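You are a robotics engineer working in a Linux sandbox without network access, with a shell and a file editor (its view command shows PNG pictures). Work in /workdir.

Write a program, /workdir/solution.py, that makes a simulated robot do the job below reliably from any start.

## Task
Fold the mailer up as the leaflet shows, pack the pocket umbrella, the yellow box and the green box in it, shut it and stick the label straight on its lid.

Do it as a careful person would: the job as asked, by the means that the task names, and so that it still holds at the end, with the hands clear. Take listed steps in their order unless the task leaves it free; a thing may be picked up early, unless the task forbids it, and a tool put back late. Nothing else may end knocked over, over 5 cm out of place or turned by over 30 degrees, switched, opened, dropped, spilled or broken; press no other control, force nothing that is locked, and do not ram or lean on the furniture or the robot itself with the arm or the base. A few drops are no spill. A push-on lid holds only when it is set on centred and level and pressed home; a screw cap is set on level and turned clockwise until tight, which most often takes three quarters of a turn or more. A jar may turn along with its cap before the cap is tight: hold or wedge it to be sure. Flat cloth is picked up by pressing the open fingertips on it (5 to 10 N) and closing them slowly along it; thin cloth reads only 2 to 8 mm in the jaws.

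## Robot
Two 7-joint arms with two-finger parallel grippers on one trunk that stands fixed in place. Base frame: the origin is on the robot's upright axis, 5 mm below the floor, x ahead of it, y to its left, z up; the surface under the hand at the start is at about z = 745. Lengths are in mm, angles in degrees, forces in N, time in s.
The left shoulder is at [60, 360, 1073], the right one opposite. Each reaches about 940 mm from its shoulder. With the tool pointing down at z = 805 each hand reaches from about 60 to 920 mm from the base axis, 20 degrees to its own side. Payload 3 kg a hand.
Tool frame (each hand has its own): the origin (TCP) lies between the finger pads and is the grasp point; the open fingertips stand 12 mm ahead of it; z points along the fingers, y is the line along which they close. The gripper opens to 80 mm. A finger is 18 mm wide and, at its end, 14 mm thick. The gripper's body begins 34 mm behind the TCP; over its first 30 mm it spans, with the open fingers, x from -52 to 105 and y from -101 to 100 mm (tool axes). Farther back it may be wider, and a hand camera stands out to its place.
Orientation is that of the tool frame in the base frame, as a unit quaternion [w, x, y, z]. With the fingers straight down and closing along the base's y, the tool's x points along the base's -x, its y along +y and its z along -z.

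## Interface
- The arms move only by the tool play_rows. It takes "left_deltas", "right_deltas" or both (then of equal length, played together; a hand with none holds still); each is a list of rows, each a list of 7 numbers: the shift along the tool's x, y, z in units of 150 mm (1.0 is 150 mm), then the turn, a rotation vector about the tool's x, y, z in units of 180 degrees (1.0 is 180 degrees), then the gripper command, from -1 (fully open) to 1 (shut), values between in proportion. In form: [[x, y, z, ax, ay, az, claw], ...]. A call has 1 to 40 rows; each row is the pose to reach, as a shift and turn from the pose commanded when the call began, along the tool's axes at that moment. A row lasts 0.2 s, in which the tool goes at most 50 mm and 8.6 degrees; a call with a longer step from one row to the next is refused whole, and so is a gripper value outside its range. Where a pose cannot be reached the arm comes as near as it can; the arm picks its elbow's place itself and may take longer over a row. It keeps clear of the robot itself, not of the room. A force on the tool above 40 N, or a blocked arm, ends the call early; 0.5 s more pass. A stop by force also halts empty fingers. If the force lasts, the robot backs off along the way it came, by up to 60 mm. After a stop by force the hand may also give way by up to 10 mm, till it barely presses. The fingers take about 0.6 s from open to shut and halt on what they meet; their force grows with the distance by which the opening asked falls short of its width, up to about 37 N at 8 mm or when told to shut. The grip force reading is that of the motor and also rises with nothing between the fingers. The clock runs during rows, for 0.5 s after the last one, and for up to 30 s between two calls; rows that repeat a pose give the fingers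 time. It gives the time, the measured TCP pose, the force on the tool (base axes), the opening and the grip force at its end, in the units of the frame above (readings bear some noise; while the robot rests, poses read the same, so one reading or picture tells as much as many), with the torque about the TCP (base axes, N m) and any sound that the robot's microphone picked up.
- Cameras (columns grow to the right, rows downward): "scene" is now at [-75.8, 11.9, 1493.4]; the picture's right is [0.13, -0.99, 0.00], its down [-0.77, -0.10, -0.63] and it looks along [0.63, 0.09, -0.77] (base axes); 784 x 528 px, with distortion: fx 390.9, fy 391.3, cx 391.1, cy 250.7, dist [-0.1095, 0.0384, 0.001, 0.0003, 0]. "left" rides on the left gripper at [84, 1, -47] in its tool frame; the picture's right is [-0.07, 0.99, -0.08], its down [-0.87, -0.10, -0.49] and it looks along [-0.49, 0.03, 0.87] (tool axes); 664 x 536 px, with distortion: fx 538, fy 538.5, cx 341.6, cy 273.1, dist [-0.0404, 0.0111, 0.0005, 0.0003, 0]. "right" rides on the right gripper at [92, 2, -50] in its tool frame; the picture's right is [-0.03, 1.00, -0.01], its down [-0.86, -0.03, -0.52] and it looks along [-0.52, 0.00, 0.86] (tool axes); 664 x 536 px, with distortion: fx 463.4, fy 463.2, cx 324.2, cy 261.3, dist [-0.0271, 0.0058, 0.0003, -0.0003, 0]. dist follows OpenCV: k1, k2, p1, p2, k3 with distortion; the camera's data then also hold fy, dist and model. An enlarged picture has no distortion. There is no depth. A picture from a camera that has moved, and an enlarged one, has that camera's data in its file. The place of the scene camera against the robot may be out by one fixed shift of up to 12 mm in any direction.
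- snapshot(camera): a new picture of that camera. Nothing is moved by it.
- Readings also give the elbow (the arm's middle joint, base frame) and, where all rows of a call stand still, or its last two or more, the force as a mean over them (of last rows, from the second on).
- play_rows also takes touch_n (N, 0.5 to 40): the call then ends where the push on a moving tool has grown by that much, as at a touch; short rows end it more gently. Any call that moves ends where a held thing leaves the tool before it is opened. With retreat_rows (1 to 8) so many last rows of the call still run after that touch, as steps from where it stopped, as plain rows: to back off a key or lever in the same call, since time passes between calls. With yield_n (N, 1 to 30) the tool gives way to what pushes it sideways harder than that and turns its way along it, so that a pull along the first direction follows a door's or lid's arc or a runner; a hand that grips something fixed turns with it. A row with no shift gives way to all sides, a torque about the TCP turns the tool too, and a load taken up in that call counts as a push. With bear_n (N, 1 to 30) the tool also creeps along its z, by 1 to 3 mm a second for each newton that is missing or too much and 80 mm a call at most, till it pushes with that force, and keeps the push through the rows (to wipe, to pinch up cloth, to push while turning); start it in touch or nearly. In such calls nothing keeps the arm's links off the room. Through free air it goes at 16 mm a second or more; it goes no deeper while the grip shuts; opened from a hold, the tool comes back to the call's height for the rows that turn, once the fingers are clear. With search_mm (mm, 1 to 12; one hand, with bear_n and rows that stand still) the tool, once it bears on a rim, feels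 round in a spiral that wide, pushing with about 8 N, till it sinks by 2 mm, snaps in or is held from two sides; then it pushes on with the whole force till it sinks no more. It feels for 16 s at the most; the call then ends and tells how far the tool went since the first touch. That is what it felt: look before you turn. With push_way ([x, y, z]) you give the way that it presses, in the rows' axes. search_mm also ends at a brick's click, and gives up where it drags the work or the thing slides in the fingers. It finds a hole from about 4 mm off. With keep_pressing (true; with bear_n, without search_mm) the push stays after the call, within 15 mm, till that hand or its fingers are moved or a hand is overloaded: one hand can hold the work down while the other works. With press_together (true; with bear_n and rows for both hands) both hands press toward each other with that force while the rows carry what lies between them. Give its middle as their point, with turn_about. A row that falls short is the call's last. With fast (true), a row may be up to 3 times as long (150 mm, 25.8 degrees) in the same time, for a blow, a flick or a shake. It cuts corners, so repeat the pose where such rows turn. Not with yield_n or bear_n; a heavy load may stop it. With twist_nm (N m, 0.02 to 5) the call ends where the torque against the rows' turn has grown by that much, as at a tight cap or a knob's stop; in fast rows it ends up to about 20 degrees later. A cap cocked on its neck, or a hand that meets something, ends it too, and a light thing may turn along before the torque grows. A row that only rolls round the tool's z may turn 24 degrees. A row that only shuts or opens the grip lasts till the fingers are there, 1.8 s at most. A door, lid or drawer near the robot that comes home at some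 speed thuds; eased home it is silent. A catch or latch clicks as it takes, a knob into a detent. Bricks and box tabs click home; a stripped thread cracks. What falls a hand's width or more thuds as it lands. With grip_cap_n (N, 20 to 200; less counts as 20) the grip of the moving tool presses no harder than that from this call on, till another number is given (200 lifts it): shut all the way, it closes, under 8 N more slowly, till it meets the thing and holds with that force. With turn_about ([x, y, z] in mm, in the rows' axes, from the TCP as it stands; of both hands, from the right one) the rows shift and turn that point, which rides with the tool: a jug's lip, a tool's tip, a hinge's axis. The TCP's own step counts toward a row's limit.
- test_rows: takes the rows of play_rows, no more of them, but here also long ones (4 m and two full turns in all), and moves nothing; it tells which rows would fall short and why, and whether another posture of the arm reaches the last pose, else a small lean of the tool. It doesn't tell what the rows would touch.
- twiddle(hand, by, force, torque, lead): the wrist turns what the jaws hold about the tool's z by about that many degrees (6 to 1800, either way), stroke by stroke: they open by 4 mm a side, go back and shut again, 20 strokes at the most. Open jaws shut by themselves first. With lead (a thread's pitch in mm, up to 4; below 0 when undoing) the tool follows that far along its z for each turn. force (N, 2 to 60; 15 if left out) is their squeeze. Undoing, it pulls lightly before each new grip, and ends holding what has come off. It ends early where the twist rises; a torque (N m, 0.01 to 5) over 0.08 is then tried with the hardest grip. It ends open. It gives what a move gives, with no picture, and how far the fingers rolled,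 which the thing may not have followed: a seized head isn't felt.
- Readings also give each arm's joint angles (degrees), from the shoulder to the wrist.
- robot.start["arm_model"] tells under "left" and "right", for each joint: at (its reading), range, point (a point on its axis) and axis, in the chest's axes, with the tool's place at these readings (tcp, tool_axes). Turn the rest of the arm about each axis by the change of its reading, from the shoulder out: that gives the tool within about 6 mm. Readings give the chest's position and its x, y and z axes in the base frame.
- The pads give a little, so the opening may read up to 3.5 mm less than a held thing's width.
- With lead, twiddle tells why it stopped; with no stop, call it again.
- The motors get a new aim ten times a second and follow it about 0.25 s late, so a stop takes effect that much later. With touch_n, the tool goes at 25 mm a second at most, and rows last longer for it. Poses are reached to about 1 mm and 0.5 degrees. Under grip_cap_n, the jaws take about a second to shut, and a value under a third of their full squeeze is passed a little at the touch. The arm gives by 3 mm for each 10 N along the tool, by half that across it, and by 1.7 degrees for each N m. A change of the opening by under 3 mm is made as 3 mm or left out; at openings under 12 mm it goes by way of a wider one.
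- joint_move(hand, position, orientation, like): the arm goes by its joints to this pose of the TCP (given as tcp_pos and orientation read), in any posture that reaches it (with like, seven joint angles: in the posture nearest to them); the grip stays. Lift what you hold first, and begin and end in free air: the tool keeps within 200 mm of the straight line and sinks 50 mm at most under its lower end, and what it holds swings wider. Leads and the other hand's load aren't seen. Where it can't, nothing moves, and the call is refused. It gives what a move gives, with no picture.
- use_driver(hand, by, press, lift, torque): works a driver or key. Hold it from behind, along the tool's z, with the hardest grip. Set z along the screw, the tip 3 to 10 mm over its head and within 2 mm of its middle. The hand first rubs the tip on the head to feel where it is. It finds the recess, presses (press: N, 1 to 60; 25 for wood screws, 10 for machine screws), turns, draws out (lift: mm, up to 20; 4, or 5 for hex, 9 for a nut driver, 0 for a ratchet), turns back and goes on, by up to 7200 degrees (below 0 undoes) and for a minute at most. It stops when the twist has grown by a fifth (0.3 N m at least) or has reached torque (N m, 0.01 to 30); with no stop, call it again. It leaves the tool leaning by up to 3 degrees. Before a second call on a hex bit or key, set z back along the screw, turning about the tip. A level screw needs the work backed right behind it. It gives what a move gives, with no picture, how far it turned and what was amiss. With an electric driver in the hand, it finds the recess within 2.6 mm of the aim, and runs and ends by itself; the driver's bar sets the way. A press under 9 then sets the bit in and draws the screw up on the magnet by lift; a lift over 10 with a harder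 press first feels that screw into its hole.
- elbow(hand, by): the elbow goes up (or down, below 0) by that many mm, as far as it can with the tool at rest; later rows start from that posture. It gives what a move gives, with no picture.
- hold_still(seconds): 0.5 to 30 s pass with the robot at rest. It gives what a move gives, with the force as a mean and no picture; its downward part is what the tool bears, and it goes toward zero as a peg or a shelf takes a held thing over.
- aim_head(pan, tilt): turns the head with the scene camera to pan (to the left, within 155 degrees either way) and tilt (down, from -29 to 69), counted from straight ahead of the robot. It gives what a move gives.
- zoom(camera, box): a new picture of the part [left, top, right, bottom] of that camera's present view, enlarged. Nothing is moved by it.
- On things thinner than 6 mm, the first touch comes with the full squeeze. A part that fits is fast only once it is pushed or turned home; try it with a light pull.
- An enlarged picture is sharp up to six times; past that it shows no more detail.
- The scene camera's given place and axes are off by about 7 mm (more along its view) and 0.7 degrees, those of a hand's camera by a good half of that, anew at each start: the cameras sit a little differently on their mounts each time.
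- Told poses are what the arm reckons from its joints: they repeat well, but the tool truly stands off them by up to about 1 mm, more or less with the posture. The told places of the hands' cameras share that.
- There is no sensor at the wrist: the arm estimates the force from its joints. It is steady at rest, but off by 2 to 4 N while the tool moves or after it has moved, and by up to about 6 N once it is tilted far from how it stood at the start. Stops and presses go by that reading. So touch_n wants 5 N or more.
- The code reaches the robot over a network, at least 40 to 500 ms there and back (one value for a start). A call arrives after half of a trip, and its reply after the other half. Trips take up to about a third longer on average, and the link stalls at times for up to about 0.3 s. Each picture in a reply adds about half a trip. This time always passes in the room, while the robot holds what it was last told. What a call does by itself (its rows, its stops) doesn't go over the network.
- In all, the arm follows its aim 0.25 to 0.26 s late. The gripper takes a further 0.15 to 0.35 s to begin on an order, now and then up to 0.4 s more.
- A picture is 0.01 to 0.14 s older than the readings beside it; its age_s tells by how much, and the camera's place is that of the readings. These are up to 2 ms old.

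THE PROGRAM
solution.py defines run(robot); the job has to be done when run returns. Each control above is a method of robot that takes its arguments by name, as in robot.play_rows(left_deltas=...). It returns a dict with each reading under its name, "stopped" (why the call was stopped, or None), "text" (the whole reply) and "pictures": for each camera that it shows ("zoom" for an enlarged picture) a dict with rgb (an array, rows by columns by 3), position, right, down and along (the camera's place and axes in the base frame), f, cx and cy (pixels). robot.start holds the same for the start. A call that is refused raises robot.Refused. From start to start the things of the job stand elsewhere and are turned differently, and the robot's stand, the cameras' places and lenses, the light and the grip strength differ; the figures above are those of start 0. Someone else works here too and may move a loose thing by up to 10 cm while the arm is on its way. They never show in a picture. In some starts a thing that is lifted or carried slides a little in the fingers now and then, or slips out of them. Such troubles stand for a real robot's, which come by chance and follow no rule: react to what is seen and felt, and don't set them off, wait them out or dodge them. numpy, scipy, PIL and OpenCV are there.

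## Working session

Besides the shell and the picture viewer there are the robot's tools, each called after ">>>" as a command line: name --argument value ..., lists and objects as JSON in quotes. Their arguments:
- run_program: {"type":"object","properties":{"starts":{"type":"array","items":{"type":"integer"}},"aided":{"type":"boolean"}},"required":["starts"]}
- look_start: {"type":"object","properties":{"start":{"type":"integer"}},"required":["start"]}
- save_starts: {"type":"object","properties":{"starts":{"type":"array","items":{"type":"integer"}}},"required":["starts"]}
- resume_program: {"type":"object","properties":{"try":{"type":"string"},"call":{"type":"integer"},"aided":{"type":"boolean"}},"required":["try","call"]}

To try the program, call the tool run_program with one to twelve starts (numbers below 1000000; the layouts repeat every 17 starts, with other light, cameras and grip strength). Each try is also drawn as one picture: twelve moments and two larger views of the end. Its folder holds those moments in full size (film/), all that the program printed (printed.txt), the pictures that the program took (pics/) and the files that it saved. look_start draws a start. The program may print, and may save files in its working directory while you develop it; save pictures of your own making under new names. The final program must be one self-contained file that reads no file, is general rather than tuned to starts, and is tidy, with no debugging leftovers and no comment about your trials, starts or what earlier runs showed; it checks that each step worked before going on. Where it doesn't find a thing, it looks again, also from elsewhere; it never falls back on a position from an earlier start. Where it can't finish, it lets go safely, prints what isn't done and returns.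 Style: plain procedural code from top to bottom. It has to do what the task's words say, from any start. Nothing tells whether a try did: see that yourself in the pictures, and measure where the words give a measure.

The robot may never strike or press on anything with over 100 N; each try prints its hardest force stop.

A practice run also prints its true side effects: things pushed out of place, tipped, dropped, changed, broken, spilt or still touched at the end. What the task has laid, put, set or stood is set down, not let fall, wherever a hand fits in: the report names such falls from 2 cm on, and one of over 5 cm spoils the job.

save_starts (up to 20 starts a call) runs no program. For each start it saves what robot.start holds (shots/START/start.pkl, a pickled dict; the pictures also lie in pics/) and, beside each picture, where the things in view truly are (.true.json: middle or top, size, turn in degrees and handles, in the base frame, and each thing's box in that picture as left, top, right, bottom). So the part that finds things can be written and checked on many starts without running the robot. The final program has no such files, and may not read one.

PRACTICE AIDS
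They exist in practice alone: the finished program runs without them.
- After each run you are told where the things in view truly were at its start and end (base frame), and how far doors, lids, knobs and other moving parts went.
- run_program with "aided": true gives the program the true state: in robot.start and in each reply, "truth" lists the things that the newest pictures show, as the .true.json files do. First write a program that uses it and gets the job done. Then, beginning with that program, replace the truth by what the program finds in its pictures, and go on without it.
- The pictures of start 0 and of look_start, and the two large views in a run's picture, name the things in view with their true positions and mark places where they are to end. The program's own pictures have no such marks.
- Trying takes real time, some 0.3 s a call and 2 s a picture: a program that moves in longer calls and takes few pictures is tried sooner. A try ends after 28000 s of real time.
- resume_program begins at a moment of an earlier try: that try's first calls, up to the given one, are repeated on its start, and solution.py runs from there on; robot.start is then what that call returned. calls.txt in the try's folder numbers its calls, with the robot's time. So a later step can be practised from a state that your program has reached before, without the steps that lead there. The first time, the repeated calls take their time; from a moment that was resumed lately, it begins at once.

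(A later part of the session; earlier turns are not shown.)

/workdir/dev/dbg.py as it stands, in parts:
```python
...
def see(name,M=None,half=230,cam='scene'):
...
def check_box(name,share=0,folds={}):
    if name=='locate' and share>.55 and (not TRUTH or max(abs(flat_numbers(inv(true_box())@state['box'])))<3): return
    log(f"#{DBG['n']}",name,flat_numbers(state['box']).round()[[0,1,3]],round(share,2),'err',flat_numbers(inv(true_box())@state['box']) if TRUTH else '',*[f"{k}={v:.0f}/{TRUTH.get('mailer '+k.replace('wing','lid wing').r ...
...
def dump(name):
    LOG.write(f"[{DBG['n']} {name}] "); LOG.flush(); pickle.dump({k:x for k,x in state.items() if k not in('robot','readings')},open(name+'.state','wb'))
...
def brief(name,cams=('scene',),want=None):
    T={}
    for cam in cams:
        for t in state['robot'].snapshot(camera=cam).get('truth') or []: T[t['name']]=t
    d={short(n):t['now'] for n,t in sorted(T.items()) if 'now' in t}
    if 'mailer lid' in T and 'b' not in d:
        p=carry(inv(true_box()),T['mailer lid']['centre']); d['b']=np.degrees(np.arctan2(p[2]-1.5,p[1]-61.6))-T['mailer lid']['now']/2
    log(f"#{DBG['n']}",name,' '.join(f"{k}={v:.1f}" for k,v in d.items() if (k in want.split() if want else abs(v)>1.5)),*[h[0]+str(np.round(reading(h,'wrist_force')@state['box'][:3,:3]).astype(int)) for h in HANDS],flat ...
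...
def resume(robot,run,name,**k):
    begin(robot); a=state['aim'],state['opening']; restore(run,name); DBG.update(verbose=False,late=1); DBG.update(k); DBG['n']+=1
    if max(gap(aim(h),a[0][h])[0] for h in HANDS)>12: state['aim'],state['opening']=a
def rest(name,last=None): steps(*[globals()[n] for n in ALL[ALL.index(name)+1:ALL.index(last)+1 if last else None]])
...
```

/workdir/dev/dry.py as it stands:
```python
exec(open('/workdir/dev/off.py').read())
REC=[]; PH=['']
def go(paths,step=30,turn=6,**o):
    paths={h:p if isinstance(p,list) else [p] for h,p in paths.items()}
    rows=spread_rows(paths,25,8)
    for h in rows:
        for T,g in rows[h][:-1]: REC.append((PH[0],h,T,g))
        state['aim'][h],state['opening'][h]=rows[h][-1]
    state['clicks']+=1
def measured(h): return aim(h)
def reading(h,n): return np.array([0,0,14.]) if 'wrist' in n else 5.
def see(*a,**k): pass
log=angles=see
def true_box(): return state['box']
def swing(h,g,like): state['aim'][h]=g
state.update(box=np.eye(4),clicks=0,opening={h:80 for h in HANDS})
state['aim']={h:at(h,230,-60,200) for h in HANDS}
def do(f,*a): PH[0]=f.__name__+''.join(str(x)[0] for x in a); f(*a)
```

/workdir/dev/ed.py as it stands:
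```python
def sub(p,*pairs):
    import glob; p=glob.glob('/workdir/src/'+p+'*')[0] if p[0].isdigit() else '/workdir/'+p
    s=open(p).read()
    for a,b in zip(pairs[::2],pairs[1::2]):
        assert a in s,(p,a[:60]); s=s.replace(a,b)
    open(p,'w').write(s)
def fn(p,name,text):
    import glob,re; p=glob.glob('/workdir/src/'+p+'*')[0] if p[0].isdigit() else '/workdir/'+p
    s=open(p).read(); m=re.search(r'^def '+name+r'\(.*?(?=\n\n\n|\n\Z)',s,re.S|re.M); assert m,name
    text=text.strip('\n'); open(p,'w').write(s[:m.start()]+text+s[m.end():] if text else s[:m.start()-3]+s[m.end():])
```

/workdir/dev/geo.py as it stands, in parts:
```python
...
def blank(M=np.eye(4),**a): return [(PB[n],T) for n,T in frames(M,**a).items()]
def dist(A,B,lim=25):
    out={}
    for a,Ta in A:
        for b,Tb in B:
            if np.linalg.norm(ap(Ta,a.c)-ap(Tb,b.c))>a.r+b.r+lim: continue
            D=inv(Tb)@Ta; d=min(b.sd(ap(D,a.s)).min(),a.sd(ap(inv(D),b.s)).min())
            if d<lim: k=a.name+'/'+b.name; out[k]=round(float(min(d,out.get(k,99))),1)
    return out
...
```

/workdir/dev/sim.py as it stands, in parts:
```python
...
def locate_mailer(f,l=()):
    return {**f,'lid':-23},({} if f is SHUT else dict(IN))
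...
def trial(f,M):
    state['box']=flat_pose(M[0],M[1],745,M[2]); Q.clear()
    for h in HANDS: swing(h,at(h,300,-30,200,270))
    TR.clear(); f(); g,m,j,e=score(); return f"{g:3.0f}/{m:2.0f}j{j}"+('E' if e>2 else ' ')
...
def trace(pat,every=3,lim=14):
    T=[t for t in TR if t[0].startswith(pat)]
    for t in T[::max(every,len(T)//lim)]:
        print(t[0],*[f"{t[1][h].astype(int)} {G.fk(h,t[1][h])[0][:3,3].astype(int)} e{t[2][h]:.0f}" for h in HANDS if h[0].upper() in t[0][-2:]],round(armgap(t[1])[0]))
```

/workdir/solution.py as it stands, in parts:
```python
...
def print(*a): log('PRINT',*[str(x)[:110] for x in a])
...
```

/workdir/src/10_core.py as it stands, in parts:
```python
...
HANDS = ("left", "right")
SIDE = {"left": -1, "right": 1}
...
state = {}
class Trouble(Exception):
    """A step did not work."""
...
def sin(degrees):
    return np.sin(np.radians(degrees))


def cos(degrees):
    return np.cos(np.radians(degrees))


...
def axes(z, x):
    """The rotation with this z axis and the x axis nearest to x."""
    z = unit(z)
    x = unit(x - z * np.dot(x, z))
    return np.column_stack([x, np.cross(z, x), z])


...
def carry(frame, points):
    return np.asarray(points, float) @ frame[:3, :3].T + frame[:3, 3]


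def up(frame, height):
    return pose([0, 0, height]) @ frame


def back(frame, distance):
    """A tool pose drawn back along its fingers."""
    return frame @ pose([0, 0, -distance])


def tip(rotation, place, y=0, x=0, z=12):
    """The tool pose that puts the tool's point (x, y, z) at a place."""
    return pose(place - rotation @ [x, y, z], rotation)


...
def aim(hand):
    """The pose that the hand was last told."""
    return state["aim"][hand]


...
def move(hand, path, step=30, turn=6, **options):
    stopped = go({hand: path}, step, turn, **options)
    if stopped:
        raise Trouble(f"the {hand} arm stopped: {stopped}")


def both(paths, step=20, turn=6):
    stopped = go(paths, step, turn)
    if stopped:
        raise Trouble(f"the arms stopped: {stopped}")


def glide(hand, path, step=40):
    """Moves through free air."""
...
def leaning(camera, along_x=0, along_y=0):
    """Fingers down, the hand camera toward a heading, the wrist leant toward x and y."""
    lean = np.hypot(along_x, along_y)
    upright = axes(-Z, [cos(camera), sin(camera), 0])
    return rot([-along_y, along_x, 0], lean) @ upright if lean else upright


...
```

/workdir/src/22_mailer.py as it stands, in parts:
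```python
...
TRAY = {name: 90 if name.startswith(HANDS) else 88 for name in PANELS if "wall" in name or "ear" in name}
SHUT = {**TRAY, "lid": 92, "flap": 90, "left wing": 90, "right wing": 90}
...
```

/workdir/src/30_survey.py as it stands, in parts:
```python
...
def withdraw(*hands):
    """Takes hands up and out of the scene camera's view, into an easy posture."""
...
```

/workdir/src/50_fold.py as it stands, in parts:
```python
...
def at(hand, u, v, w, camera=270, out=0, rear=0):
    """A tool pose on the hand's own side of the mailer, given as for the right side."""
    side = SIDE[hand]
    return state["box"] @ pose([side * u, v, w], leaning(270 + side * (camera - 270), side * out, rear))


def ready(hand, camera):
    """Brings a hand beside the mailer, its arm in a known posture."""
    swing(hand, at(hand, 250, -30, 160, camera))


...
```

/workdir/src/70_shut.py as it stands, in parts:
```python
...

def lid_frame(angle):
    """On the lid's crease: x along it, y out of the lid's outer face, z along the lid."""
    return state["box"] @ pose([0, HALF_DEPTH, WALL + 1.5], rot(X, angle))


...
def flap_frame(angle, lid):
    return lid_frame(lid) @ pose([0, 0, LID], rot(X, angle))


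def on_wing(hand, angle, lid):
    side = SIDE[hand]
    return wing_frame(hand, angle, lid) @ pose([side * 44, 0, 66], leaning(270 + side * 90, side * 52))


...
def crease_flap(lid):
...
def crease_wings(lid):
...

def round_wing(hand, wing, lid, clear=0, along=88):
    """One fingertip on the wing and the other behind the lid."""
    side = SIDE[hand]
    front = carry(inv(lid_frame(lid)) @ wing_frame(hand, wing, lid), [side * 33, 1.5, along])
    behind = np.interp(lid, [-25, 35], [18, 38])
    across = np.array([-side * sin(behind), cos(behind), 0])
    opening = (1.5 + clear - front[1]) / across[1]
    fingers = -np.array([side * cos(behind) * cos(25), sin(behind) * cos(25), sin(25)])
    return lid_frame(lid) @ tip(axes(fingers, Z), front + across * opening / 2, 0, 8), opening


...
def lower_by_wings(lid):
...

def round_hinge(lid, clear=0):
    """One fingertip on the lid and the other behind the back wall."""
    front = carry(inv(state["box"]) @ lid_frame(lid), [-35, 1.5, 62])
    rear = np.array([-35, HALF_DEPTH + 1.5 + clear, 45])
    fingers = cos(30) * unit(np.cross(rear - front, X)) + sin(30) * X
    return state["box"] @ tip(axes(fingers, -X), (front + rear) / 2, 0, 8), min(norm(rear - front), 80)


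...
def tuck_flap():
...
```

View /workdir/pics/v.png

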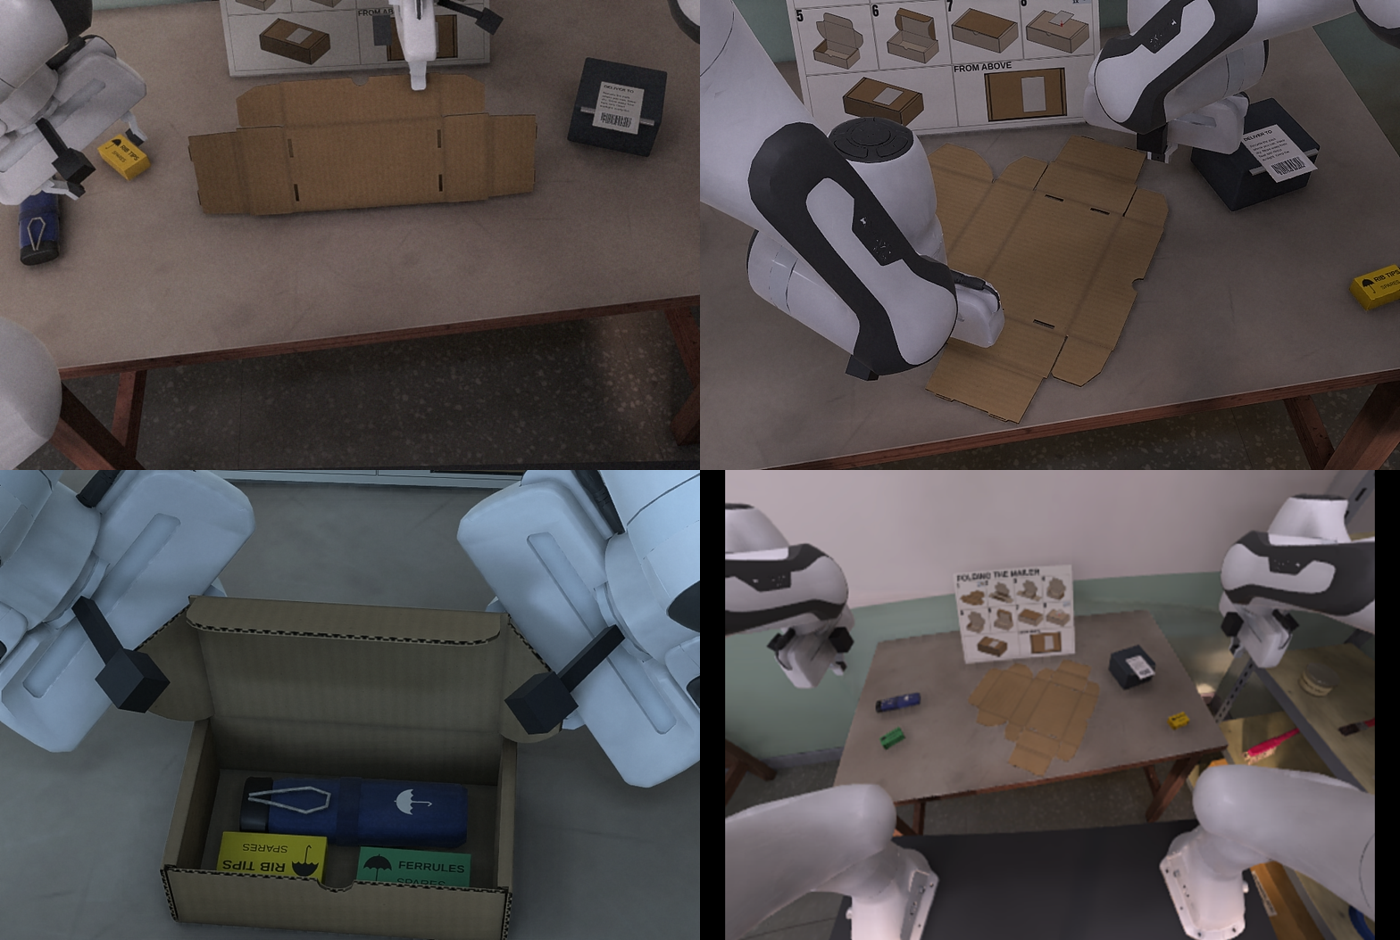

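```bash
cd /workdir; ls runs/097_start1 | head -40 | tr '\n' ' '; python3 - <<'EOF'
import re,difflib
a=open('/workdir/runs/097_start1/solution.py').read(); b=open('/workdir/src/70_shut.py').read()
a=a[a.index('def lid_frame'):a.index('def round_hinge')]; b=b[b.index('def lid_frame'):b.index('def round_hinge')]
print('\n'.join(l for l in difflib.unified_diff(a.split('\n'),b.split('\n'),lineterm='',n=0)))
EOF
G='fork|lower|tuck|press' dev/lg 097; sed -n 60,120p dev/geo.py
```

```text
01straddle0.png 01straddle0.view 02locate0.png 02locate0.view 03locate0.png 03locate0.view 04locate0.png 04locate0.view 05packed0.png 05packed0.view 06locate0.png 06locate0.view 07fork0.png 07fork0.view 08lower0.png 08lower0.view 09locate0.png 09locate0.view 10tuck0.png 10tuck0.view 11tuck0.png 11tuck0.view 12press0.png 12press0.view 13locate0.png 13locate0.view 14label0.png 14label0.view 14label1.png 14label1.view 15held0.png 15held0.view 15held1.png 15held1.view 16laid0.png 16laid0.view 17done0.png 17done0.view calls.txt clear_room.state --- 
+++ 
@@ -43 +43,2 @@
-    keys = [(0, 0, lid), (0, 0, 30), (0, 0, 5), (35, 35, -19), (119, 35, -19), (47, 47, -19), (47, 119, -19), (60, 60, 3)]
+    keys = [(0, 0, lid), (35, 35, -27), (120, 35, -27), (47, 47, -27), (47, 120, -27), (40, 40, -27),
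+            (8, 8, -10), (8, 8, 29), (8, 8, 6), (35, 35, 6)]
@@ -48 +49 @@
-    both({hand: (aim(hand), 26) for hand in HANDS})
+    both({hand: (aim(hand), 60) for hand in HANDS})
/workdir/runs/097_start1
[242 pack] #279 pic 07fork wL=57.6 lid=3.6 wR=62.4 flap=55.0 ('at', [1, 2, 3], 0)
#281 pic 08lower wL=87.8 wR=87.8 ('at', [2, -7, 0], 0)
#287 pic 10tuck b=91.3 wL=87.9 lid=54.0 wR=87.9 flap=115.8 ('at', [1, 1, 0], 0)
#289 pic 11tuck b=91.3 wL=88.4 lid=73.1 wR=88.4 flap=101.4 ('at', [0, 2, 0], 0)
#294 pic 12press b=91.1 wL=88.9 lid=91.1 flap=88.4 ('at', [0, 1, 1], 0)
[361 press_label] 
/workdir/runs/097_start2
[288 pack] #325 pic 09fork wL=58.7 lid=3.7 wR=61.5 flap=56.1 ('at', [1, 3, 1], 0)
#327 pic 10lower wL=87.8 wR=87.8 ('at', [0, -5, 0], 0)
#333 pic 12tuck b=91.3 wL=87.9 lid=54.9 wR=87.9 flap=115.0 ('at', [2, 2, 0], 0)
#335 pic 13tuck b=91.3 wL=88.5 lid=73.7 wR=88.5 flap=101.1 ('at', [1, 2, 0], 0)
#340 pic 14press b=91.0 wL=88.9 lid=91.2 flap=88.3 ('at', [1, 1, 0], 0)
[407 press_label] 
/workdir/runs/097_start4
/workdir/runs/097_start5
    def __init__(s,name,pts,step=6):
        pts=np.array(pts,float); H=ConvexHull(pts); s.name=name; s.eq=np.unique(np.round(H.equations,5),axis=0); s.v=pts[H.vertices]; s.tri=pts[H.simplices]; s.n=H.equations[:,:3]
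        S=[]
        for a,b,c in s.tri:
            k=int(max(np.linalg.norm(a-b),np.linalg.norm(a-c),np.linalg.norm(b-c))/step)+1
            S+=[a+(b-a)*i/k+(c-a)*j/k for i in range(k+1) for j in range(k+1-i)]
        S=np.array(S); _,ix=np.unique(np.round(S/(step*.7)),axis=0,return_index=True); s.s=np.vstack([s.v,S[ix]])
        s.c=s.v.mean(0); s.r=np.linalg.norm(s.v-s.c,axis=1).max()
    def sd(s,P): return (P@s.eq[:,:3].T+s.eq[:,3]).max(1)
FINGER=Body('finger',box((-8,8),(0,12.5),(12,))+box((-9,9),(0,14),(9,))+box((-10.5,10.5),(0,26),(-22,-34)),3)
PARTS=[Body('body',box((-16,16),(-95,95),(-34,))+box((-19,19),(-101,101),(-42,))+box((-24,24),(-101,101),(-103,))+box((-32,32),(-30,30),(-90,-103))),
 Body('box',box((-52,-18),(-23,23),(-42,-80))),Body('cam',box((75,105),(-14,14),(-34,-64))),Body('stalk',box((30,),(-5,5),(-80,-92))+box((80,),(-5,5),(-50,-62))),
 Body('wrist',cyl(45,-100,-155)+box((-30,30),(-88,88),(-105,-135)),10),Body('link6',cyl(52,-155,-255),12)]
def hand(T,g): return [(FINGER,T@pose([0,g/2,0])),(FINGER,T@pose([0,-g/2,0],rot(Z,180)))]+[(b,T) for b in PARTS]
FORE=Body('fore',cyl(58,-50,440),25); UPPER=Body('upper',cyl(65,-60,380),25)
def arm(h,q):
    F,P,A=fk(h,q); f=lambda a,b:pose(a,axes(b-a,[.3,.5,.8]))
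    return [(FORE,f(P[4],P[3])),(UPPER,f(P[3],P[0]))]
def plate(name,poly):
    b=Body(name,[(u,v,w) for u,v in poly for w in (0,3)],40); P=np.array(poly,float)
    b.s=np.array([[*(a+(c-a)*t),w] for a,c in zip(P,np.roll(P,-1,0)) for t in np.linspace(0,1,int(np.linalg.norm(c-a)/5)+2)[:-1] for w in (0,3)]); return b
def rect(u0,u1,v0,v1): return [(u0,v0),(u1,v0),(u1,v1),(u0,v1)]
PAN={'base':(None,None,None,rect(-103.3,103.3,-61.6,61.6)),'front':('base',(0,-61.6),-X,rect(-100,100,-120.5,-61.6)),'back':('base',(0,61.6),X,rect(-100,100,61.6,119.6)),
 'lid':('back',(0,119.6),X,rect(-93,93,119.6,239)),'flap':('lid',(0,239),X,[(-88.5,239),(88.5,239),(88.5,270),(82,285),(66,291.5),(-66,291.5),(-82,285),(-88.5,270)])}
for s,n in ((1,'R'),(-1,'L')):
    m=lambda P,t=1:[(s*u,t*v) for u,v in P]; ear=[(100,66),(155,66),(158.5,69.5),(158.5,103),(134,117),(100,119.5)]
    PAN['fe'+n]=('front',(s*100,0),-s*Y,m(ear,-1)); PAN['be'+n]=('back',(s*100,0),-s*Y,m(ear))
    PAN['wing'+n]=('lid',(s*91.7,0),-s*Y,m([(92,122),(102,123.5),(112,128),(120,135),(128,145),(136,158),(142,172),(142,216),(92,233)]))
    PAN['out'+n]=('base',(s*103.3,0),-s*Y,m(rect(103.3,161.3,-63.5,63.5))); PAN['top'+n]=('out'+n,(s*161.3,0),-s*Y,m(rect(161.3,168,-60,60)))
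    PAN['in'+n]=('top'+n,(s*168,0),-s*Y,m([(168,-60),(225,-57),(225,57),(168,60)]))
PB={n:plate(n,p[3]) for n,p in PAN.items()}
def frames(M=np.eye(4),**a):
    F={'base':M}
    for n,(par,p,ax,_) in PAN.items():
        if par: F[n]=F[par]@about([*p,1.5],ax,a.get(n,a.get(n[:-1],0)))
    return F
def blank(M=np.eye(4),**a): return [(PB[n],T) for n,T in frames(M,**a).items()]
def dist(A,B,lim=25):
    out={}
    for a,Ta in A:
        for b,Tb in B:
            if np.linalg.norm(ap(Ta,a.c)-ap(Tb,b.c))>a.r+b.r+lim: continue
            D=inv(Tb)@Ta; d=min(b.sd(ap(D,a.s)).min(),a.sd(ap(inv(D),b.s)).min())
            if d<lim: k=a.name+'/'+b.name; out[k]=round(float(min(d,out.get(k,99))),1)
    return out
def low(A): return min((round(float(ap(T,b.v)[:,2].min()),1),b.name) for b,T in A if b.name!='finger')
def draw(items,view=(1,1.6,-1),centre=(0,0,60),scale=1.2,size=(520,440),text=''):
    d=unit(view); r=unit(np.cross(d,Z)) if abs(d[2])<.99 else X; dn=np.cross(d,r); W,H=size
    im=np.full((H,W,3),255,'u1'); zb=np.full((H,W),1e9); idb=np.zeros((H,W),int)
    for k,(b,T) in enumerate(items):
        col=np.array((200,160,110) if b.name in PAN else (90,90,220) if b.name=='finger' else (190,190,190))
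        if b.name[:2] in('fe','be','wi','fl'): col=np.array((230,120,90))
        for t,n in zip(ap(T,b.tri)-centre,b.n@T[:3,:3].T):
            if n@d>-1e-3: continue
            p=np.c_[W/2+scale*t@r,H/2+scale*t@dn]; m=np.zeros((H,W),'u1'); cv2.fillConvexPoly(m,np.round(p*8).astype('i4'),1,shift=3)
            yy,xx=np.nonzero(m); z=(n@t[0]-(n@r)*(xx-W/2)/scale-(n@dn)*(yy-H/2)/scale)/(n@d); z=np.clip(z,(t@d).min(),(t@d).max()); ok=z<zb[yy,xx]
            zb[yy[ok],xx[ok]]=z[ok]; im[yy[ok],xx[ok]]=col*(.65+.35*abs(n@unit([.3,-.5,.8]))); idb[yy[ok],xx[ok]]=k+1
    im[1:][idb[1:]!=idb[:-1]]=40; im[:,1:][idb[:,1:]!=idb[:,:-1]]=40
    if abs(d[2])<.01: y=int(H/2+scale*centre[2]); cv2.line(im,(0,y),(W,y),(0,150,0))
    cv2.putText(im,text,(4,14),0,.45,(0,0,0)); return im
def show(ims,cols=3):
```

```bash
cd /workdir; for r in 094 095 096; do G='fork|lower|wing' W=200 dev/lg $r; done; cd dev; cat > t30.py <<'EOF'
exec(open('sim.py').read())
def mk(keys):
    def f():
        lid=-23
        for hand in HANDS: ready(hand, 360)
        both({hand: [(back(on_wing(hand, 0, lid), 90), 40), back(on_wing(hand, 0, lid), 45),on_wing(hand,0,lid)] for hand in HANDS}, 30)
        K=[(0,0,lid),(35, 35, -27), (120, 35, -27), (47, 47, -27), (47, 120, -27), (40, 40, -27)]+keys
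        for first, second in zip(K, K[1:]):
            both({hand: [on_wing(hand, key[index], key[2]) for key in np.linspace(first, second, 13)[1:]] for index, hand in enumerate(HANDS)}, 20, 8)
        both({hand: [up(back(aim(hand), 35), 20), at(hand, 230, 0, 190, 300, 20)] for hand in HANDS})
    return f
P=[(490,0,-90),(520,0,-90),(573,0,-90),(520,90,-90),(520,160,-80),(500,90,-85)]
for k in ([(60,60,-20)],[(25,25,-10),(25,25,29),(25,25,6),(50,50,5)],[(25,25,-10),(25,25,24),(25,25,0),(50,50,0)],[(25,25,-10),(25,25,29),(25,25,6),(35,35,5)]):
    print(k,[trial(mk(k),p) for p in P])
EOF
python3 t30.py
```

```text
/workdir/runs/094_start0
#314 pic 14fork wL=59.0 lid=-17.2 wR=60.5 flap=56.7 ('at', [2, -1, 1], 0)
#316 pic 15lower wL=76.5 lid=9.9 wR=77.9 ('at', [1, -63, 0], 0)
/workdir/runs/095_start0
/workdir/runs/096_start0
#319 pic 02fork wL=58.0 lid=3.4 wR=62.1 ('at', [0, 1, 2], 0)
#321 pic 03lower wL=87.8 wR=87.8 ('at', [0, -8, 1], 0)
[(60, 60, -20)] [' 46/20j4 ', ' 51/26j4 ', ' 55/31j6 ', ' 45/ 1j5E', ' 40/16j4 ', ' 41/16j4 ']
[(25, 25, -10), (25, 25, 29), (25, 25, 6), (50, 50, 5)] [' 46/ 1j5 ', ' 51/ 2j5 ', ' 55/ 6j5 ', ' 45/ 1j5 ', ' 40/ 1j5E', ' 41/ 1j5 ']
[(25, 25, -10), (25, 25, 24), (25, 25, 0), (50, 50, 0)] [' 46/ 6j5 ', ' 51/ 8j5 ', ' 55/14j5 ', ' 45/ 1j5 ', ' 40/ 1j5E', ' 41/ 2j5 ']
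[(25, 25, -10), (25, 25, 29), (25, 25, 6), (35, 35, 5)] [' 46/ 8j7 ', ' 51/ 8j7 ', ' 55/ 8j7 ', ' 45/ 5j7 ', ' 40/ 6j7 ', ' 41/ 6j7 ']
```

```bash
cd /workdir; python3 - <<'EOF'
exec(open('/workdir/dev/ed.py').read())
sub('70','''(47, 120, -27), (40, 40, -27),
            (8, 8, -10), (8, 8, 29), (8, 8, 6), (35, 35, 6)]''','''(47, 120, -27), (35, 35, -27)]''')
sub('70','''def round_wing(''','''def crease_lid(lid):
    """Presses down on the flap, which bends the lid forward without pushing the tray away."""
    def on_ridge(angle, clear=0):
        place = carry(flap_frame(np.interp(angle, [lid, lid + 25], [57, 64]), angle), [0, 1.5 + clear, np.interp(angle, [20, 50], [22, 12])])
        return tip(state["box"][:3, :3] @ leaning(270), place, 0, 8), 70

    ready("right", 270)
    glide("right", [at("right", 200, 30, 260), at("right", 0, 110, 260), on_ridge(lid, 10)])
    move("right", [on_ridge(angle) for angle in np.linspace(lid, 48, 12)], 10)
    see('ridge')
    move("right", [on_ridge(35), on_ridge(20), on_ridge(10, 30)], 15)
    glide("right", [at("right", 200, 0, 240), at("right", 250, -30, 180)])


def round_wing(''')
fn('70','shut','''def lid_angle(folds):
    folds = locate_mailer({**TRAY, **folds}, ["lid"])[0]
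    return folds["lid"] + folds["back wall"] - 90


def shut():
    creased = {"flap": 57, "left wing": 60, "right wing": 60}
    withdraw(*HANDS)
    lid = lid_angle({"lid": -25})
    crease_flap(lid)
    crease_wings(lid)
    withdraw(*HANDS)
    crease_lid(lid_angle({**creased, "lid": lid}))
    withdraw(*HANDS)
    lower_by_wings(lid_angle({**creased, "lid": 18}))
    tuck_flap()
    withdraw(*HANDS)
    if locate_mailer(SHUT)[1]:
        raise Trouble("the lid did not stay shut")
''')
EOF
cat > dev/t30.py <<'EOF'
exec(open('sim.py').read())
P=[(490,0,-90),(520,0,-90),(573,0,-90),(520,90,-90),(520,160,-80),(500,90,-85),(497,159,-90),(483,94,-100)]
for f in (lambda:crease_flap(-23),lambda:crease_wings(-23),lambda:crease_lid(-23),lambda:(lower_by_wings(18),tuck_flap())):
    print([trial(f,p) for p in P])
EOF
cd dev; python3 t30.py; cd ..; cat > dev/e32.py <<'EOF'
def run(robot):
    resume(robot,'098_start4','pack',n=278,skip=('wing',)); rest('pack','shut')
EOF
sed -i "s/if name=='locate' and share>.55/if name=='locate' and not DBG.get('loc') and share>.55/" dev/dbg.py; sed -i "s/n=278,/n=278,loc=1,/" dev/e32.py; dev/mk e32
```

```text
['250/18j4 ', '250/23j4 ', '250/32j4 ', '250/20j5 ', '247/14j4 ', '247/14j4 ', '246/11j5 ', '249/ 1j5 ']
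[' 46/20j4 ', ' 51/26j4 ', ' 55/35j4 ', ' 45/24j4 ', ' 40/16j4 ', ' 41/16j4 ', ' 40/20j4 ', ' 42/16j4 ']
['186/20j4 ', '183/26j4 ', '178/35j4 ', '193/25j4 ', '181/17j4 ', '187/17j4 ', '188/23j4 ', '188/17j4 ']
['104/12j7 ', '105/19j7 ', '107/31j6 ', ' 95/24j4 ', ' 97/16j4 ', '103/16j4 ', ' 77/20j4 ', ' 69/16j4 ']
```

>>> resume_program --try "098_start4" --call 278 --aided true

```text
start 4: the program ran to its end; ended at 746 s after 74 calls; force stops 0; side effects: none; picture: runs/099_start4/film.png
truly, at the start (base frame, mm): mailer middle [504.0, 141.0, 744.0], turned -97.0 degrees; pocket umbrella middle [662.0, 352.0, 755.0], turned -125.0 degrees; mailer inside top [508.0, 140.0, 745.0], turned -97.0 degrees; yellow box middle [433.0, -137.0, 753.0], turned 158.0 degrees; green box middle [441.0, 425.0, 754.0], turned -64.0 degrees; label middle [566.0, -255.0, 817.0], turned -107.0 degrees; mailer right inner wall middle [481.0, -55.0, 744.0], turned to 0.0 degrees (shut 90.0, open 0.0); mailer right front ear middle [401.0, 25.0, 744.0], turned to -0.0 degrees (shut 90.0, open 0.0); mailer right wall top middle [485.0, -23.0, 744.0], turned to 0.0 degrees (shut 90.0, open 0.0); mailer right outer wall middle [489.0, 9.0, 744.0], turned to 0.0 degrees (shut 90.0, open 0.0); mailer left front ear middle [431.0, 278.0, 744.0], turned to -0.0 degrees (shut 90.0, open 0.0); mailer right back ear middle [578.0, 4.0, 744.0], turned to 0.0 degrees (shut 90.0, open 0.0); mailer left wall top middle [524.0, 304.0, 744.0], turned to 0.0 degrees (shut 90.0, open 0.0); mailer left inner wall middle [527.0, 336.0, 744.0], turned to 0.0 degrees (shut 90.0, open 0.0); mailer left outer wall middle [520.0, 272.0, 744.0], turned to -0.0 degrees (shut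 90.0, open 0.0); mailer front wall middle [415.0, 151.0, 744.0], turned to 0.0 degrees (shut 90.0, open 0.0)
truly, at the end (base frame, mm): mailer middle [444.0, 203.0, 744.0], turned -89.0 degrees; pocket umbrella middle [457.0, 201.0, 758.0], turned 92.0 degrees; mailer inside top [448.0, 203.0, 745.0], turned -89.0 degrees; yellow box middle [408.0, 250.0, 756.0], turned 92.0 degrees; green box middle [406.0, 159.0, 757.0], turned -91.0 degrees; label middle [566.0, -255.0, 817.0], turned -107.0 degrees; mailer left lid wing middle [478.0, 306.0, 861.0], turned to 59.9 degrees (shut 90.0, open 0.0); mailer tuck flap middle [466.0, 203.0, 928.0], turned to 66.1 degrees (shut 90.0, open 0.0); mailer left wall top middle [443.0, 303.0, 802.0], turned to 94.9 degrees (shut 90.0, open 0.0); mailer lid middle [497.0, 203.0, 861.0], turned to 5.7 degrees (shut 90.0, open 0.0); mailer left front ear middle [409.0, 303.0, 772.0], turned to 89.5 degrees (shut 90.0, open 0.0); mailer left outer wall middle [443.0, 306.0, 773.0], turned to 89.5 degrees (shut 90.0, open 0.0); mailer left inner wall middle [443.0, 299.0, 773.0], turned to 84.3 degrees (shut 90.0, open 0.0); mailer left back ear middle [477.0, 303.0, 771.0], turned to 89.6 degrees (shut 90.0, open 0.0); mailer front wall middle [383.0, 202.0, 773.0], turned to 89.5 degrees (shut 90.0, open 0.0); mailer back wall middle [505.0, 203.0, 773.0], turned to 91.2 degrees (shut 90.0, open 0.0)
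truly, parts that move: mailer right inner wall turns from 90 (shut) to 0 (open) degrees: 0 at the start, 0 to 108.3 on the way, 84.5 at the end; mailer right front ear turns from 90 (shut) to 0 (open) degrees: -0 at the start, -0 to 157.7 on the way, 89.5 at the end; mailer right wall top turns from 90 (shut) to 0 (open) degrees: 0 at the start, 0 to 99.4 on the way, 94.8 at the end; mailer right outer wall turns from 90 (shut) to 0 (open) degrees: 0 at the start, -0.1 to 90.5 on the way, 89.6 at the end; mailer left front ear turns from 90 (shut) to 0 (open) degrees: -0 at the start, -0 to 157.6 on the way, 89.5 at the end; mailer right back ear turns from 90 (shut) to 0 (open) degrees: 0 at the start, 0 to 158.1 on the way, 89.6 at the end; mailer left wall top turns from 90 (shut) to 0 (open) degrees: 0 at the start, 0 to 99.3 on the way, 94.9 at the end; mailer left inner wall turns from 90 (shut) to 0 (open) degrees: 0 at the start, 0 to 107.7 on the way, 84.3 at the end
```

```bash
cd /workdir; W=260 dev/lg
```

```text
/workdir/runs/099_start4
#281 locate [517.  82. -91.] 0.68 err [-0.2 -1.1  0.5 -0. ] lid=-20/None
#312 locate [516.  81. -90.] 0.55 err [-0.3 -1.2  0.5 -0.4] lid=-20/-22.6
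#317 pic 03ridge b=91.3 H3L=84.3 wL=47.3 H2L=95.0 lid=25.4 wR=47.5 H2R=95.0 flap=107.9 ('at', [0, 1, 0], 0)
#322 locate [516.  81. -90.] 0.63 err [-0.3 -1.3  0.5 -0.5] lid=2/-2.3
#326 pic 05fork H3L=84.3 wL=48.7 H2L=94.9 lid=-1.9 wR=49.8 H2R=94.9 flap=60.1 ('at', [0, 1, 0], 0)
#328 pic 06lower H3L=84.5 wL=61.2 H2L=94.8 lid=3.3 H3R=84.5 wR=61.5 H2R=94.8 ('at', [0, -80, -1], 0)
#329 locate [542.  77. -91.] 0.39 err [  3.  106.5   0.5  -0.3] lid=47/3.3
#336 pic 08tuck lid=2.6 H3R=84.5 wR=61.3 H2R=94.8 flap=69.5 ('at', [-127, -86, 5], 3)
#338 pic 09tuck lid=28.3 H3R=84.3 wR=63.1 H2R=94.9 flap=64.1 ('at', [-128, -85, 5], 12)
#343 pic 10press b=91.3 lid=24.7 H3R=84.5 wR=60.7 H2R=94.8 flap=59.7 ('at', [-122, -88, 8], 0)
EXC Trouble('the mailer does not look as it should') [('run', 1664), ('rest', 1661), ('steps', 1648), ('shut', 1460), ('locate_mailer', 748)]
#352 pic 12exc b=91.2 H3L=84.3 wL=59.9 H2L=94.9 lid=5.7 flap=66.1 ('at', [-124, -101, 2], 0)
```

```bash
cd /workdir; cat > dev/e34.py <<'EOF'
def B(n): brief(n,('scene','left','right'),'wL wR lid flap')
def run(robot):
    resume(robot,'098_start4','pack',n=278,loc=1); lid=lid_angle({"lid": -25}); crease_flap(lid); dump('flap')
    for hand in HANDS: ready(hand, 360)
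    both({hand: [(back(on_wing(hand, 0, lid), 90), 40), back(on_wing(hand, 0, lid), 45)] for hand in HANDS}, 30)
    both({hand: on_wing(hand, 0, lid) for hand in HANDS}, 12)
    both({hand: (aim(hand), 0) for hand in HANDS}); dump('pinched')
    keys = [(0, 0, lid), (35, 35, -27), (120, 35, -27), (47, 47, -27), (47, 120, -27), (50, 50, -27)]
    for first, second in zip(keys, keys[1:]):
        both({hand: [on_wing(hand, key[index], key[2]) for key in np.linspace(first, second, 13)[1:]] for index, hand in enumerate(HANDS)}, 20, 8); B(str(second))
    both({hand: (aim(hand), 40) for hand in HANDS}); B('open')
    robot.hold_still(seconds=15); B('wait')
    both({hand: on_wing(hand,40,-27) for hand in HANDS}); B('40')
    both({hand: back(aim(hand), 35) for hand in HANDS}); B('back')
    both({hand: at(hand, 230, 0, 190, 300, 20) for hand in HANDS}); B('away')
    robot.hold_still(seconds=30); B('wait')
EOF
dev/mk e34
```

```text
(no output)
```

>>> resume_program --try "098_start4" --call 278 --aided true

```text
start 4: the program ran to its end; ended at 708 s after 66 calls; force stops 0; side effects: none; picture: runs/100_start4/film.png
truly, at the start (base frame, mm): mailer middle [504.0, 141.0, 744.0], turned -97.0 degrees; pocket umbrella middle [662.0, 352.0, 755.0], turned -125.0 degrees; mailer inside top [508.0, 140.0, 745.0], turned -97.0 degrees; yellow box middle [433.0, -137.0, 753.0], turned 158.0 degrees; green box middle [441.0, 425.0, 754.0], turned -64.0 degrees; label middle [566.0, -255.0, 817.0], turned -107.0 degrees; mailer right inner wall middle [481.0, -55.0, 744.0], turned to 0.0 degrees (shut 90.0, open 0.0); mailer right front ear middle [401.0, 25.0, 744.0], turned to -0.0 degrees (shut 90.0, open 0.0); mailer right wall top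 middle [485.0, -23.0, 744.0], turned to 0.0 degrees (shut 90.0, open 0.0); mailer right outer wall middle [489.0, 9.0, 744.0], turned to 0.0 degrees (shut 90.0, open 0.0); mailer left front ear middle [431.0, 278.0, 744.0], turned to -0.0 degrees (shut 90.0, open 0.0); mailer right back ear middle [578.0, 4.0, 744.0], turned to 0.0 degrees (shut 90.0, open 0.0); mailer left wall top middle [524.0, 304.0, 744.0], turned to 0.0 degrees (shut 90.0, open 0.0); mailer left inner wall middle [527.0, 336.0, 744.0], turned to 0.0 degrees (shut 90.0, open 0.0); mailer left outer wall middle [520.0, 272.0, 744.0], turned to -0.0 degrees (shut 90.0, open 0.0); mailer front wall middle [415.0, 151.0, 744.0], turned to 0.0 degrees (shut 90.0, open 0.0)
truly, at the end (base frame, mm): mailer middle [518.0, 81.0, 744.0], turned -90.0 degrees; pocket umbrella middle [543.0, 79.0, 758.0], turned 93.0 degrees; mailer inside top [522.0, 81.0, 745.0], turned -90.0 degrees; yellow box middle [493.0, 126.0, 756.0], turned 91.0 degrees; green box middle [487.0, 35.0, 757.0], turned -90.0 degrees; label middle [566.0, -255.0, 817.0], turned -107.0 degrees; mailer left lid wing middle [589.0, 187.0, 865.0], turned to 49.8 degrees (shut 90.0, open 0.0); mailer right lid wing middle [589.0, -25.0, 865.0], turned to 51.2 degrees (shut 90.0, open 0.0); mailer right wall top middle [518.0, -20.0, 802.0], turned to 88.9 degrees (shut 90.0, open 0.0); mailer left wall top middle [517.0, 181.0, 802.0], turned to 89.9 degrees (shut 90.0, open 0.0); mailer right outer wall middle [518.0, -23.0, 773.0], turned to 89.5 degrees (shut 90.0, open 0.0); mailer left outer wall middle [517.0, 184.0, 773.0], turned to 89.5 degrees (shut 90.0, open 0.0); mailer right inner wall middle [518.0, -16.0, 774.0], turned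 to 90.3 degrees (shut 90.0, open 0.0); mailer right front ear middle [484.0, -20.0, 772.0], turned to 89.5 degrees (shut 90.0, open 0.0); mailer left inner wall middle [517.0, 177.0, 773.0], turned to 89.4 degrees (shut 90.0, open 0.0); mailer left back ear middle [552.0, 181.0, 772.0], turned to 89.5 degrees (shut 90.0, open 0.0)
truly, parts that move: mailer right inner wall turns from 90 (shut) to 0 (open) degrees: 0 at the start, 0 to 90.3 on the way, 90.3 at the end; mailer right front ear turns from 90 (shut) to 0 (open) degrees: -0 at the start, -0 to 89.5 on the way, 89.5 at the end; mailer right wall top turns from 90 (shut) to 0 (open) degrees: 0 at the start, 0 to 89 on the way, 88.9 at the end; mailer right outer wall turns from 90 (shut) to 0 (open) degrees: 0 at the start, 0 to 89.5 on the way, 89.5 at the end; mailer left front ear turns from 90 (shut) to 0 (open) degrees: -0 at the start, -0 to -0 on the way, -0 at the end; mailer right back ear turns from 90 (shut) to 0 (open) degrees: 0 at the start, 0 to 89.5 on the way, 89.5 at the end; mailer left wall top turns from 90 (shut) to 0 (open) degrees: 0 at the start, 0 to 89.9 on the way, 89.9 at the end; mailer left inner wall turns from 90 (shut) to 0 (open) degrees: 0 at the start, 0 to 89.4 on the way, 89.4 at the end
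```

```bash
cd /workdir; W=260 dev/lg
```

```text
/workdir/runs/100_start4
#280 locate [517.  82. -91.] 0.68 err [-0.2 -1.1  0.5 -0. ] lid=-20/None
[295 flap] [300 pinched] #304 (35, 35, -27) wL=34.1 wR=35.3 l[-1 -1 -2] r[-1  0  0] [0 0 1]
#308 (120, 35, -27) wL=120.1 lid=-26.1 wR=35.8 flap=56.4 l[0 0 4] r[1 0 0] [1 0 1]
#312 (47, 47, -27) wL=46.5 lid=-26.2 wR=47.5 l[-1 -2  2] r[1 2 1] [0 0 1]
#316 (47, 120, -27) wL=46.4 lid=-25.6 wR=120.1 flap=56.4 l[ 0 -3  2] r[-1 -2  2] [1 0 1]
#320 (50, 50, -27) wL=48.6 lid=-25.7 wR=51.2 l[-1 -1  4] r[ 1 -1  4] [1 1 1]
#324 open wL=49.8 lid=-22.5 wR=51.2 l[ 1 -1 -2] r[ 0 -1  0] [1 1 1]
#327 wait wL=49.8 lid=-22.5 wR=51.2 l[ 1 -1 -2] r[ 0 -1  0] [1 1 1]
#331 40 wL=49.8 wR=51.2 l[ 0 -1 -2] r[-2  2  0] [1 1 1]
#335 back wL=49.8 wR=51.2 l[-1 -3 -1] r[-3  2  0] [1 1 1]
#339 away wL=49.8 wR=51.2 l[-1 -2 -1] r[-1  0  1] [1 1 1]
#342 wait wL=49.8 wR=51.2 l[-1 -2 -1] r[-1  0  1] [1 1 1]
```

```bash
cd /workdir; python3 - <<'EOF'
exec(open('/workdir/dev/ed.py').read())
import re
p='/workdir/src/70_shut.py'; t=open(p).read()
t=t[:t.index('def crease_lid')]+'''def round_wing(hand, lid, out=0, behind=0):
    """The shut fingers behind the lid and the palm on the wing's corner, slanting so that it holds the tray back."""
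    side = SIDE[hand]
    fingers = np.array([-side * cos(20) * cos(16), cos(20) * sin(16), -sin(20)])
    place = carry(lid_frame(lid), [side * (96 + out), 1.5 + behind, np.interp(lid, [35, 56], [79, 98])])
    return tip(lid_frame(min(lid, 53 - lid / 2))[:3, :3] @ axes(fingers, Z), place, -26 * side, -9, -20), 0


def drawn(waypoint, distance):
    return back(waypoint[0], distance), waypoint[1]


def lower_by_wings(lid):
    for hand in HANDS:
        ready(hand, 240)
    both({hand: [at(hand, 220, 90, 190, 220, 35), round_wing(hand, lid, 60, 15)] for hand in HANDS})
    both({hand: round_wing(hand, lid, 0, 3) for hand in HANDS}, 8)
    see('fork', state['box'])
    both({hand: [round_wing(hand, angle) for angle in np.linspace(lid, 56, 16)] for hand in HANDS}, 10)
    see('lower', state["box"])


'''+t[t.index('def round_hinge'):]
t=t.replace('''    crease_lid(lid_angle({**creased, "lid": lid}))
    withdraw(*HANDS)
    lower_by_wings(lid_angle({**creased, "lid": 18}))
''','''    lower_by_wings(lid_angle({**creased, "lid": lid}))
''').replace('"left wing": 60, "right wing": 60','"left wing": 50, "right wing": 50')
open(p,'w').write(t)
EOF
cat > dev/t30.py <<'EOF'
exec(open('sim.py').read())
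P=[(490,0,-90),(520,0,-90),(573,0,-90),(520,90,-90),(520,160,-80),(500,90,-85),(497,159,-90),(483,94,-100)]
for f in (lambda:(lower_by_wings(-23),tuck_flap()),):
    print([trial(f,p) for p in P])
trial(f,P[1]); trace('lower',2,8)
state['box']=np.eye(4); ims=[]
for lid in (-23,0,20,35,45,56):
    B=G.blank(front=90,back=90,fe=90,be=90,out=90,top=90,lid=lid,flap=57,wing=90,**{'in':90})
    H=G.hand(round_wing('right',lid)[0],0); print(lid,G.dist(H,B,9),G.low(H))
print(G.dist(G.hand(round_wing('left',lid)[0],0),B,9))
EOF
cd dev; python3 t30.py
```

```text
['103/ 1j6E', '104/18j7 ', '106/31j7 ', ' 91/24j4 ', ' 93/16j4 ', ' 99/16j4 ', ' 78/20j4 ', ' 71/ 8j5 ']
lower_by_wingsLR [ 14   1   0 144  10  34  37] [509 245 910] e0 [ 14   1   0 144  10  34  37] [ 509 -245  910] e0 359
lower_by_wingsLR [  8  11   0 127  42  45  22] [589 225 929] e0 [  8  11   0 127  42  45  22] [ 589 -225  929] e0 422
lower_by_wingsLR [  5  21   0 118  58  55  34] [624 196 912] e0 [  5  21   0 118  58  55  34] [ 624 -196  912] e0 458
lower_by_wingsLR [  3  29   2 113  72  59  50] [642 165 882] e0 [  3  29   2 113  72  59  50] [ 642 -165  882] e0 449
lower_by_wingsLR [  3  34   6 111  86  58  61] [653 122 861] e0 [  3  34   6 111  86  58  61] [ 653 -122  861] e0 378
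lower_by_wingsLR [  6  32   9 114  92  53  54] [637  82 871] e0 [  6  32   9 114  92  53  54] [637 -82 871] e0 298
lower_by_wingsLR [  5  26  11 123 107  53  24] [609  82 886] e0 [  5  26  11 123 107  53  24] [609 -82 886] e0 298
lower_by_wingsLR [  4  23  11 131 119  60  -4] [577  82 891] e0 [  4  23  11 131 119  60  -4] [577 -82 891] e0 298
lower_by_wingsLR [  4  22  12 137 123  64 -15] [545  82 884] e0 [  4  22  12 137 123  64 -15] [545 -82 884] e0 298
-23 {'finger/lid': 0.7, 'finger/wingR': 2.1, 'body/lid': 6.0, 'body/wingR': -2.8} (84.8, 'body')
0 {'finger/lid': 0.7, 'finger/wingR': 2.1, 'body/lid': 6.0, 'body/wingR': -2.8} (105.6, 'box')
20 {'finger/lid': 0.7, 'finger/wingR': 2.1, 'body/lid': 6.0, 'body/wingR': -2.8} (101.0, 'box')
35 {'finger/lid': 0.7, 'finger/wingR': 2.1, 'body/lid': 6.0, 'body/wingR': -2.8} (78.4, 'body')
45 {'finger/lid': 1.7, 'finger/wingR': 3.1, 'body/lid': 3.9, 'body/flap': 5.9, 'body/wingR': 3.6} (81.2, 'body')
56 {'finger/lid': 1.4, 'finger/wingR': 2.5, 'body/lid': 5.9, 'body/flap': 2.7, 'body/wingR': 7.3} (80.6, 'body')
{'finger/lid': 1.1, 'finger/wingL': 2.5, 'body/lid': 5.9, 'body/flap': 2.7, 'body/wingL': 7.3}
```

```bash
cd /workdir; dev/mk e32
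```

```text
(no output)
```

>>> resume_program --try "098_start4" --call 278 --aided true

```text
start 4: the program ran to its end; ended at 726 s after 65 calls; force stops 0; side effects: none; picture: runs/101_start4/film.png
truly, at the start (base frame, mm): mailer middle [504.0, 141.0, 744.0], turned -97.0 degrees; pocket umbrella middle [662.0, 352.0, 755.0], turned -125.0 degrees; mailer inside top [508.0, 140.0, 745.0], turned -97.0 degrees; yellow box middle [433.0, -137.0, 753.0], turned 158.0 degrees; green box middle [441.0, 425.0, 754.0], turned -64.0 degrees; label middle [566.0, -255.0, 817.0], turned -107.0 degrees; mailer right inner wall middle [481.0, -55.0, 744.0], turned to 0.0 degrees (shut 90.0, open 0.0); mailer right front ear middle [401.0, 25.0, 744.0], turned to -0.0 degrees (shut 90.0, open 0.0); mailer right wall top middle [485.0, -23.0, 744.0], turned to 0.0 degrees (shut 90.0, open 0.0); mailer right outer wall middle [489.0, 9.0, 744.0], turned to 0.0 degrees (shut 90.0, open 0.0); mailer left front ear middle [431.0, 278.0, 744.0], turned to -0.0 degrees (shut 90.0, open 0.0); mailer right back ear middle [578.0, 4.0, 744.0], turned to 0.0 degrees (shut 90.0, open 0.0); mailer left wall top middle [524.0, 304.0, 744.0], turned to 0.0 degrees (shut 90.0, open 0.0); mailer left inner wall middle [527.0, 336.0, 744.0], turned to 0.0 degrees (shut 90.0, open 0.0); mailer left outer wall middle [520.0, 272.0, 744.0], turned to -0.0 degrees (shut 90.0, open 0.0); mailer front wall middle [415.0, 151.0, 744.0], turned to 0.0 degrees (shut 90.0, open 0.0)
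truly, at the end (base frame, mm): mailer middle [500.0, 77.0, 744.0], turned -90.0 degrees; pocket umbrella middle [524.0, 74.0, 758.0], turned 92.0 degrees; mailer inside top [504.0, 77.0, 745.0], turned -90.0 degrees; yellow box middle [473.0, 123.0, 756.0], turned 89.0 degrees; green box middle [466.0, 30.0, 757.0], turned -90.0 degrees; label middle [566.0, -255.0, 817.0], turned -107.0 degrees; mailer left wall top middle [500.0, 177.0, 802.0], turned to 89.9 degrees (shut 90.0, open 0.0); label feeder middle [602.0, -266.0, 780.0], turned -107.0 degrees; tin lid middle [400.0, -822.0, 902.0], turned 180.0 degrees; mailer left outer wall middle [500.0, 180.0, 773.0], turned to 89.5 degrees (shut 90.0, open 0.0); mailer left lid wing middle [500.0, 169.0, 778.0], turned to 88.9 degrees (shut 90.0, open 0.0); mailer left inner wall middle [500.0, 173.0, 773.0], turned to 89.4 degrees (shut 90.0, open 0.0); grease tin middle [400.0, -822.0, 877.0], turned 180.0 degrees
truly, parts that move: mailer right inner wall turns from 90 (shut) to 0 (open) degrees: 0 at the start, 0 to 90.4 on the way, 90.4 at the end; mailer right front ear turns from 90 (shut) to 0 (open) degrees: -0 at the start, -0 to 89.5 on the way, 89.5 at the end; mailer right wall top turns from 90 (shut) to 0 (open) degrees: 0 at the start, 0 to 89 on the way, 88.9 at the end; mailer right outer wall turns from 90 (shut) to 0 (open) degrees: 0 at the start, 0 to 89.5 on the way, 89.5 at the end; mailer left front ear turns from 90 (shut) to 0 (open) degrees: -0 at the start, -0 to 89.5 on the way, 89.5 at the end; mailer right back ear turns from 90 (shut) to 0 (open) degrees: 0 at the start, 0 to 89.6 on the way, 89.6 at the end; mailer left wall top turns from 90 (shut) to 0 (open) degrees: 0 at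 the start, 0 to 89.9 on the way, 89.9 at the end; mailer left inner wall turns from 90 (shut) to 0 (open) degrees: 0 at the start, 0 to 89.4 on the way, 89.4 at the end
```

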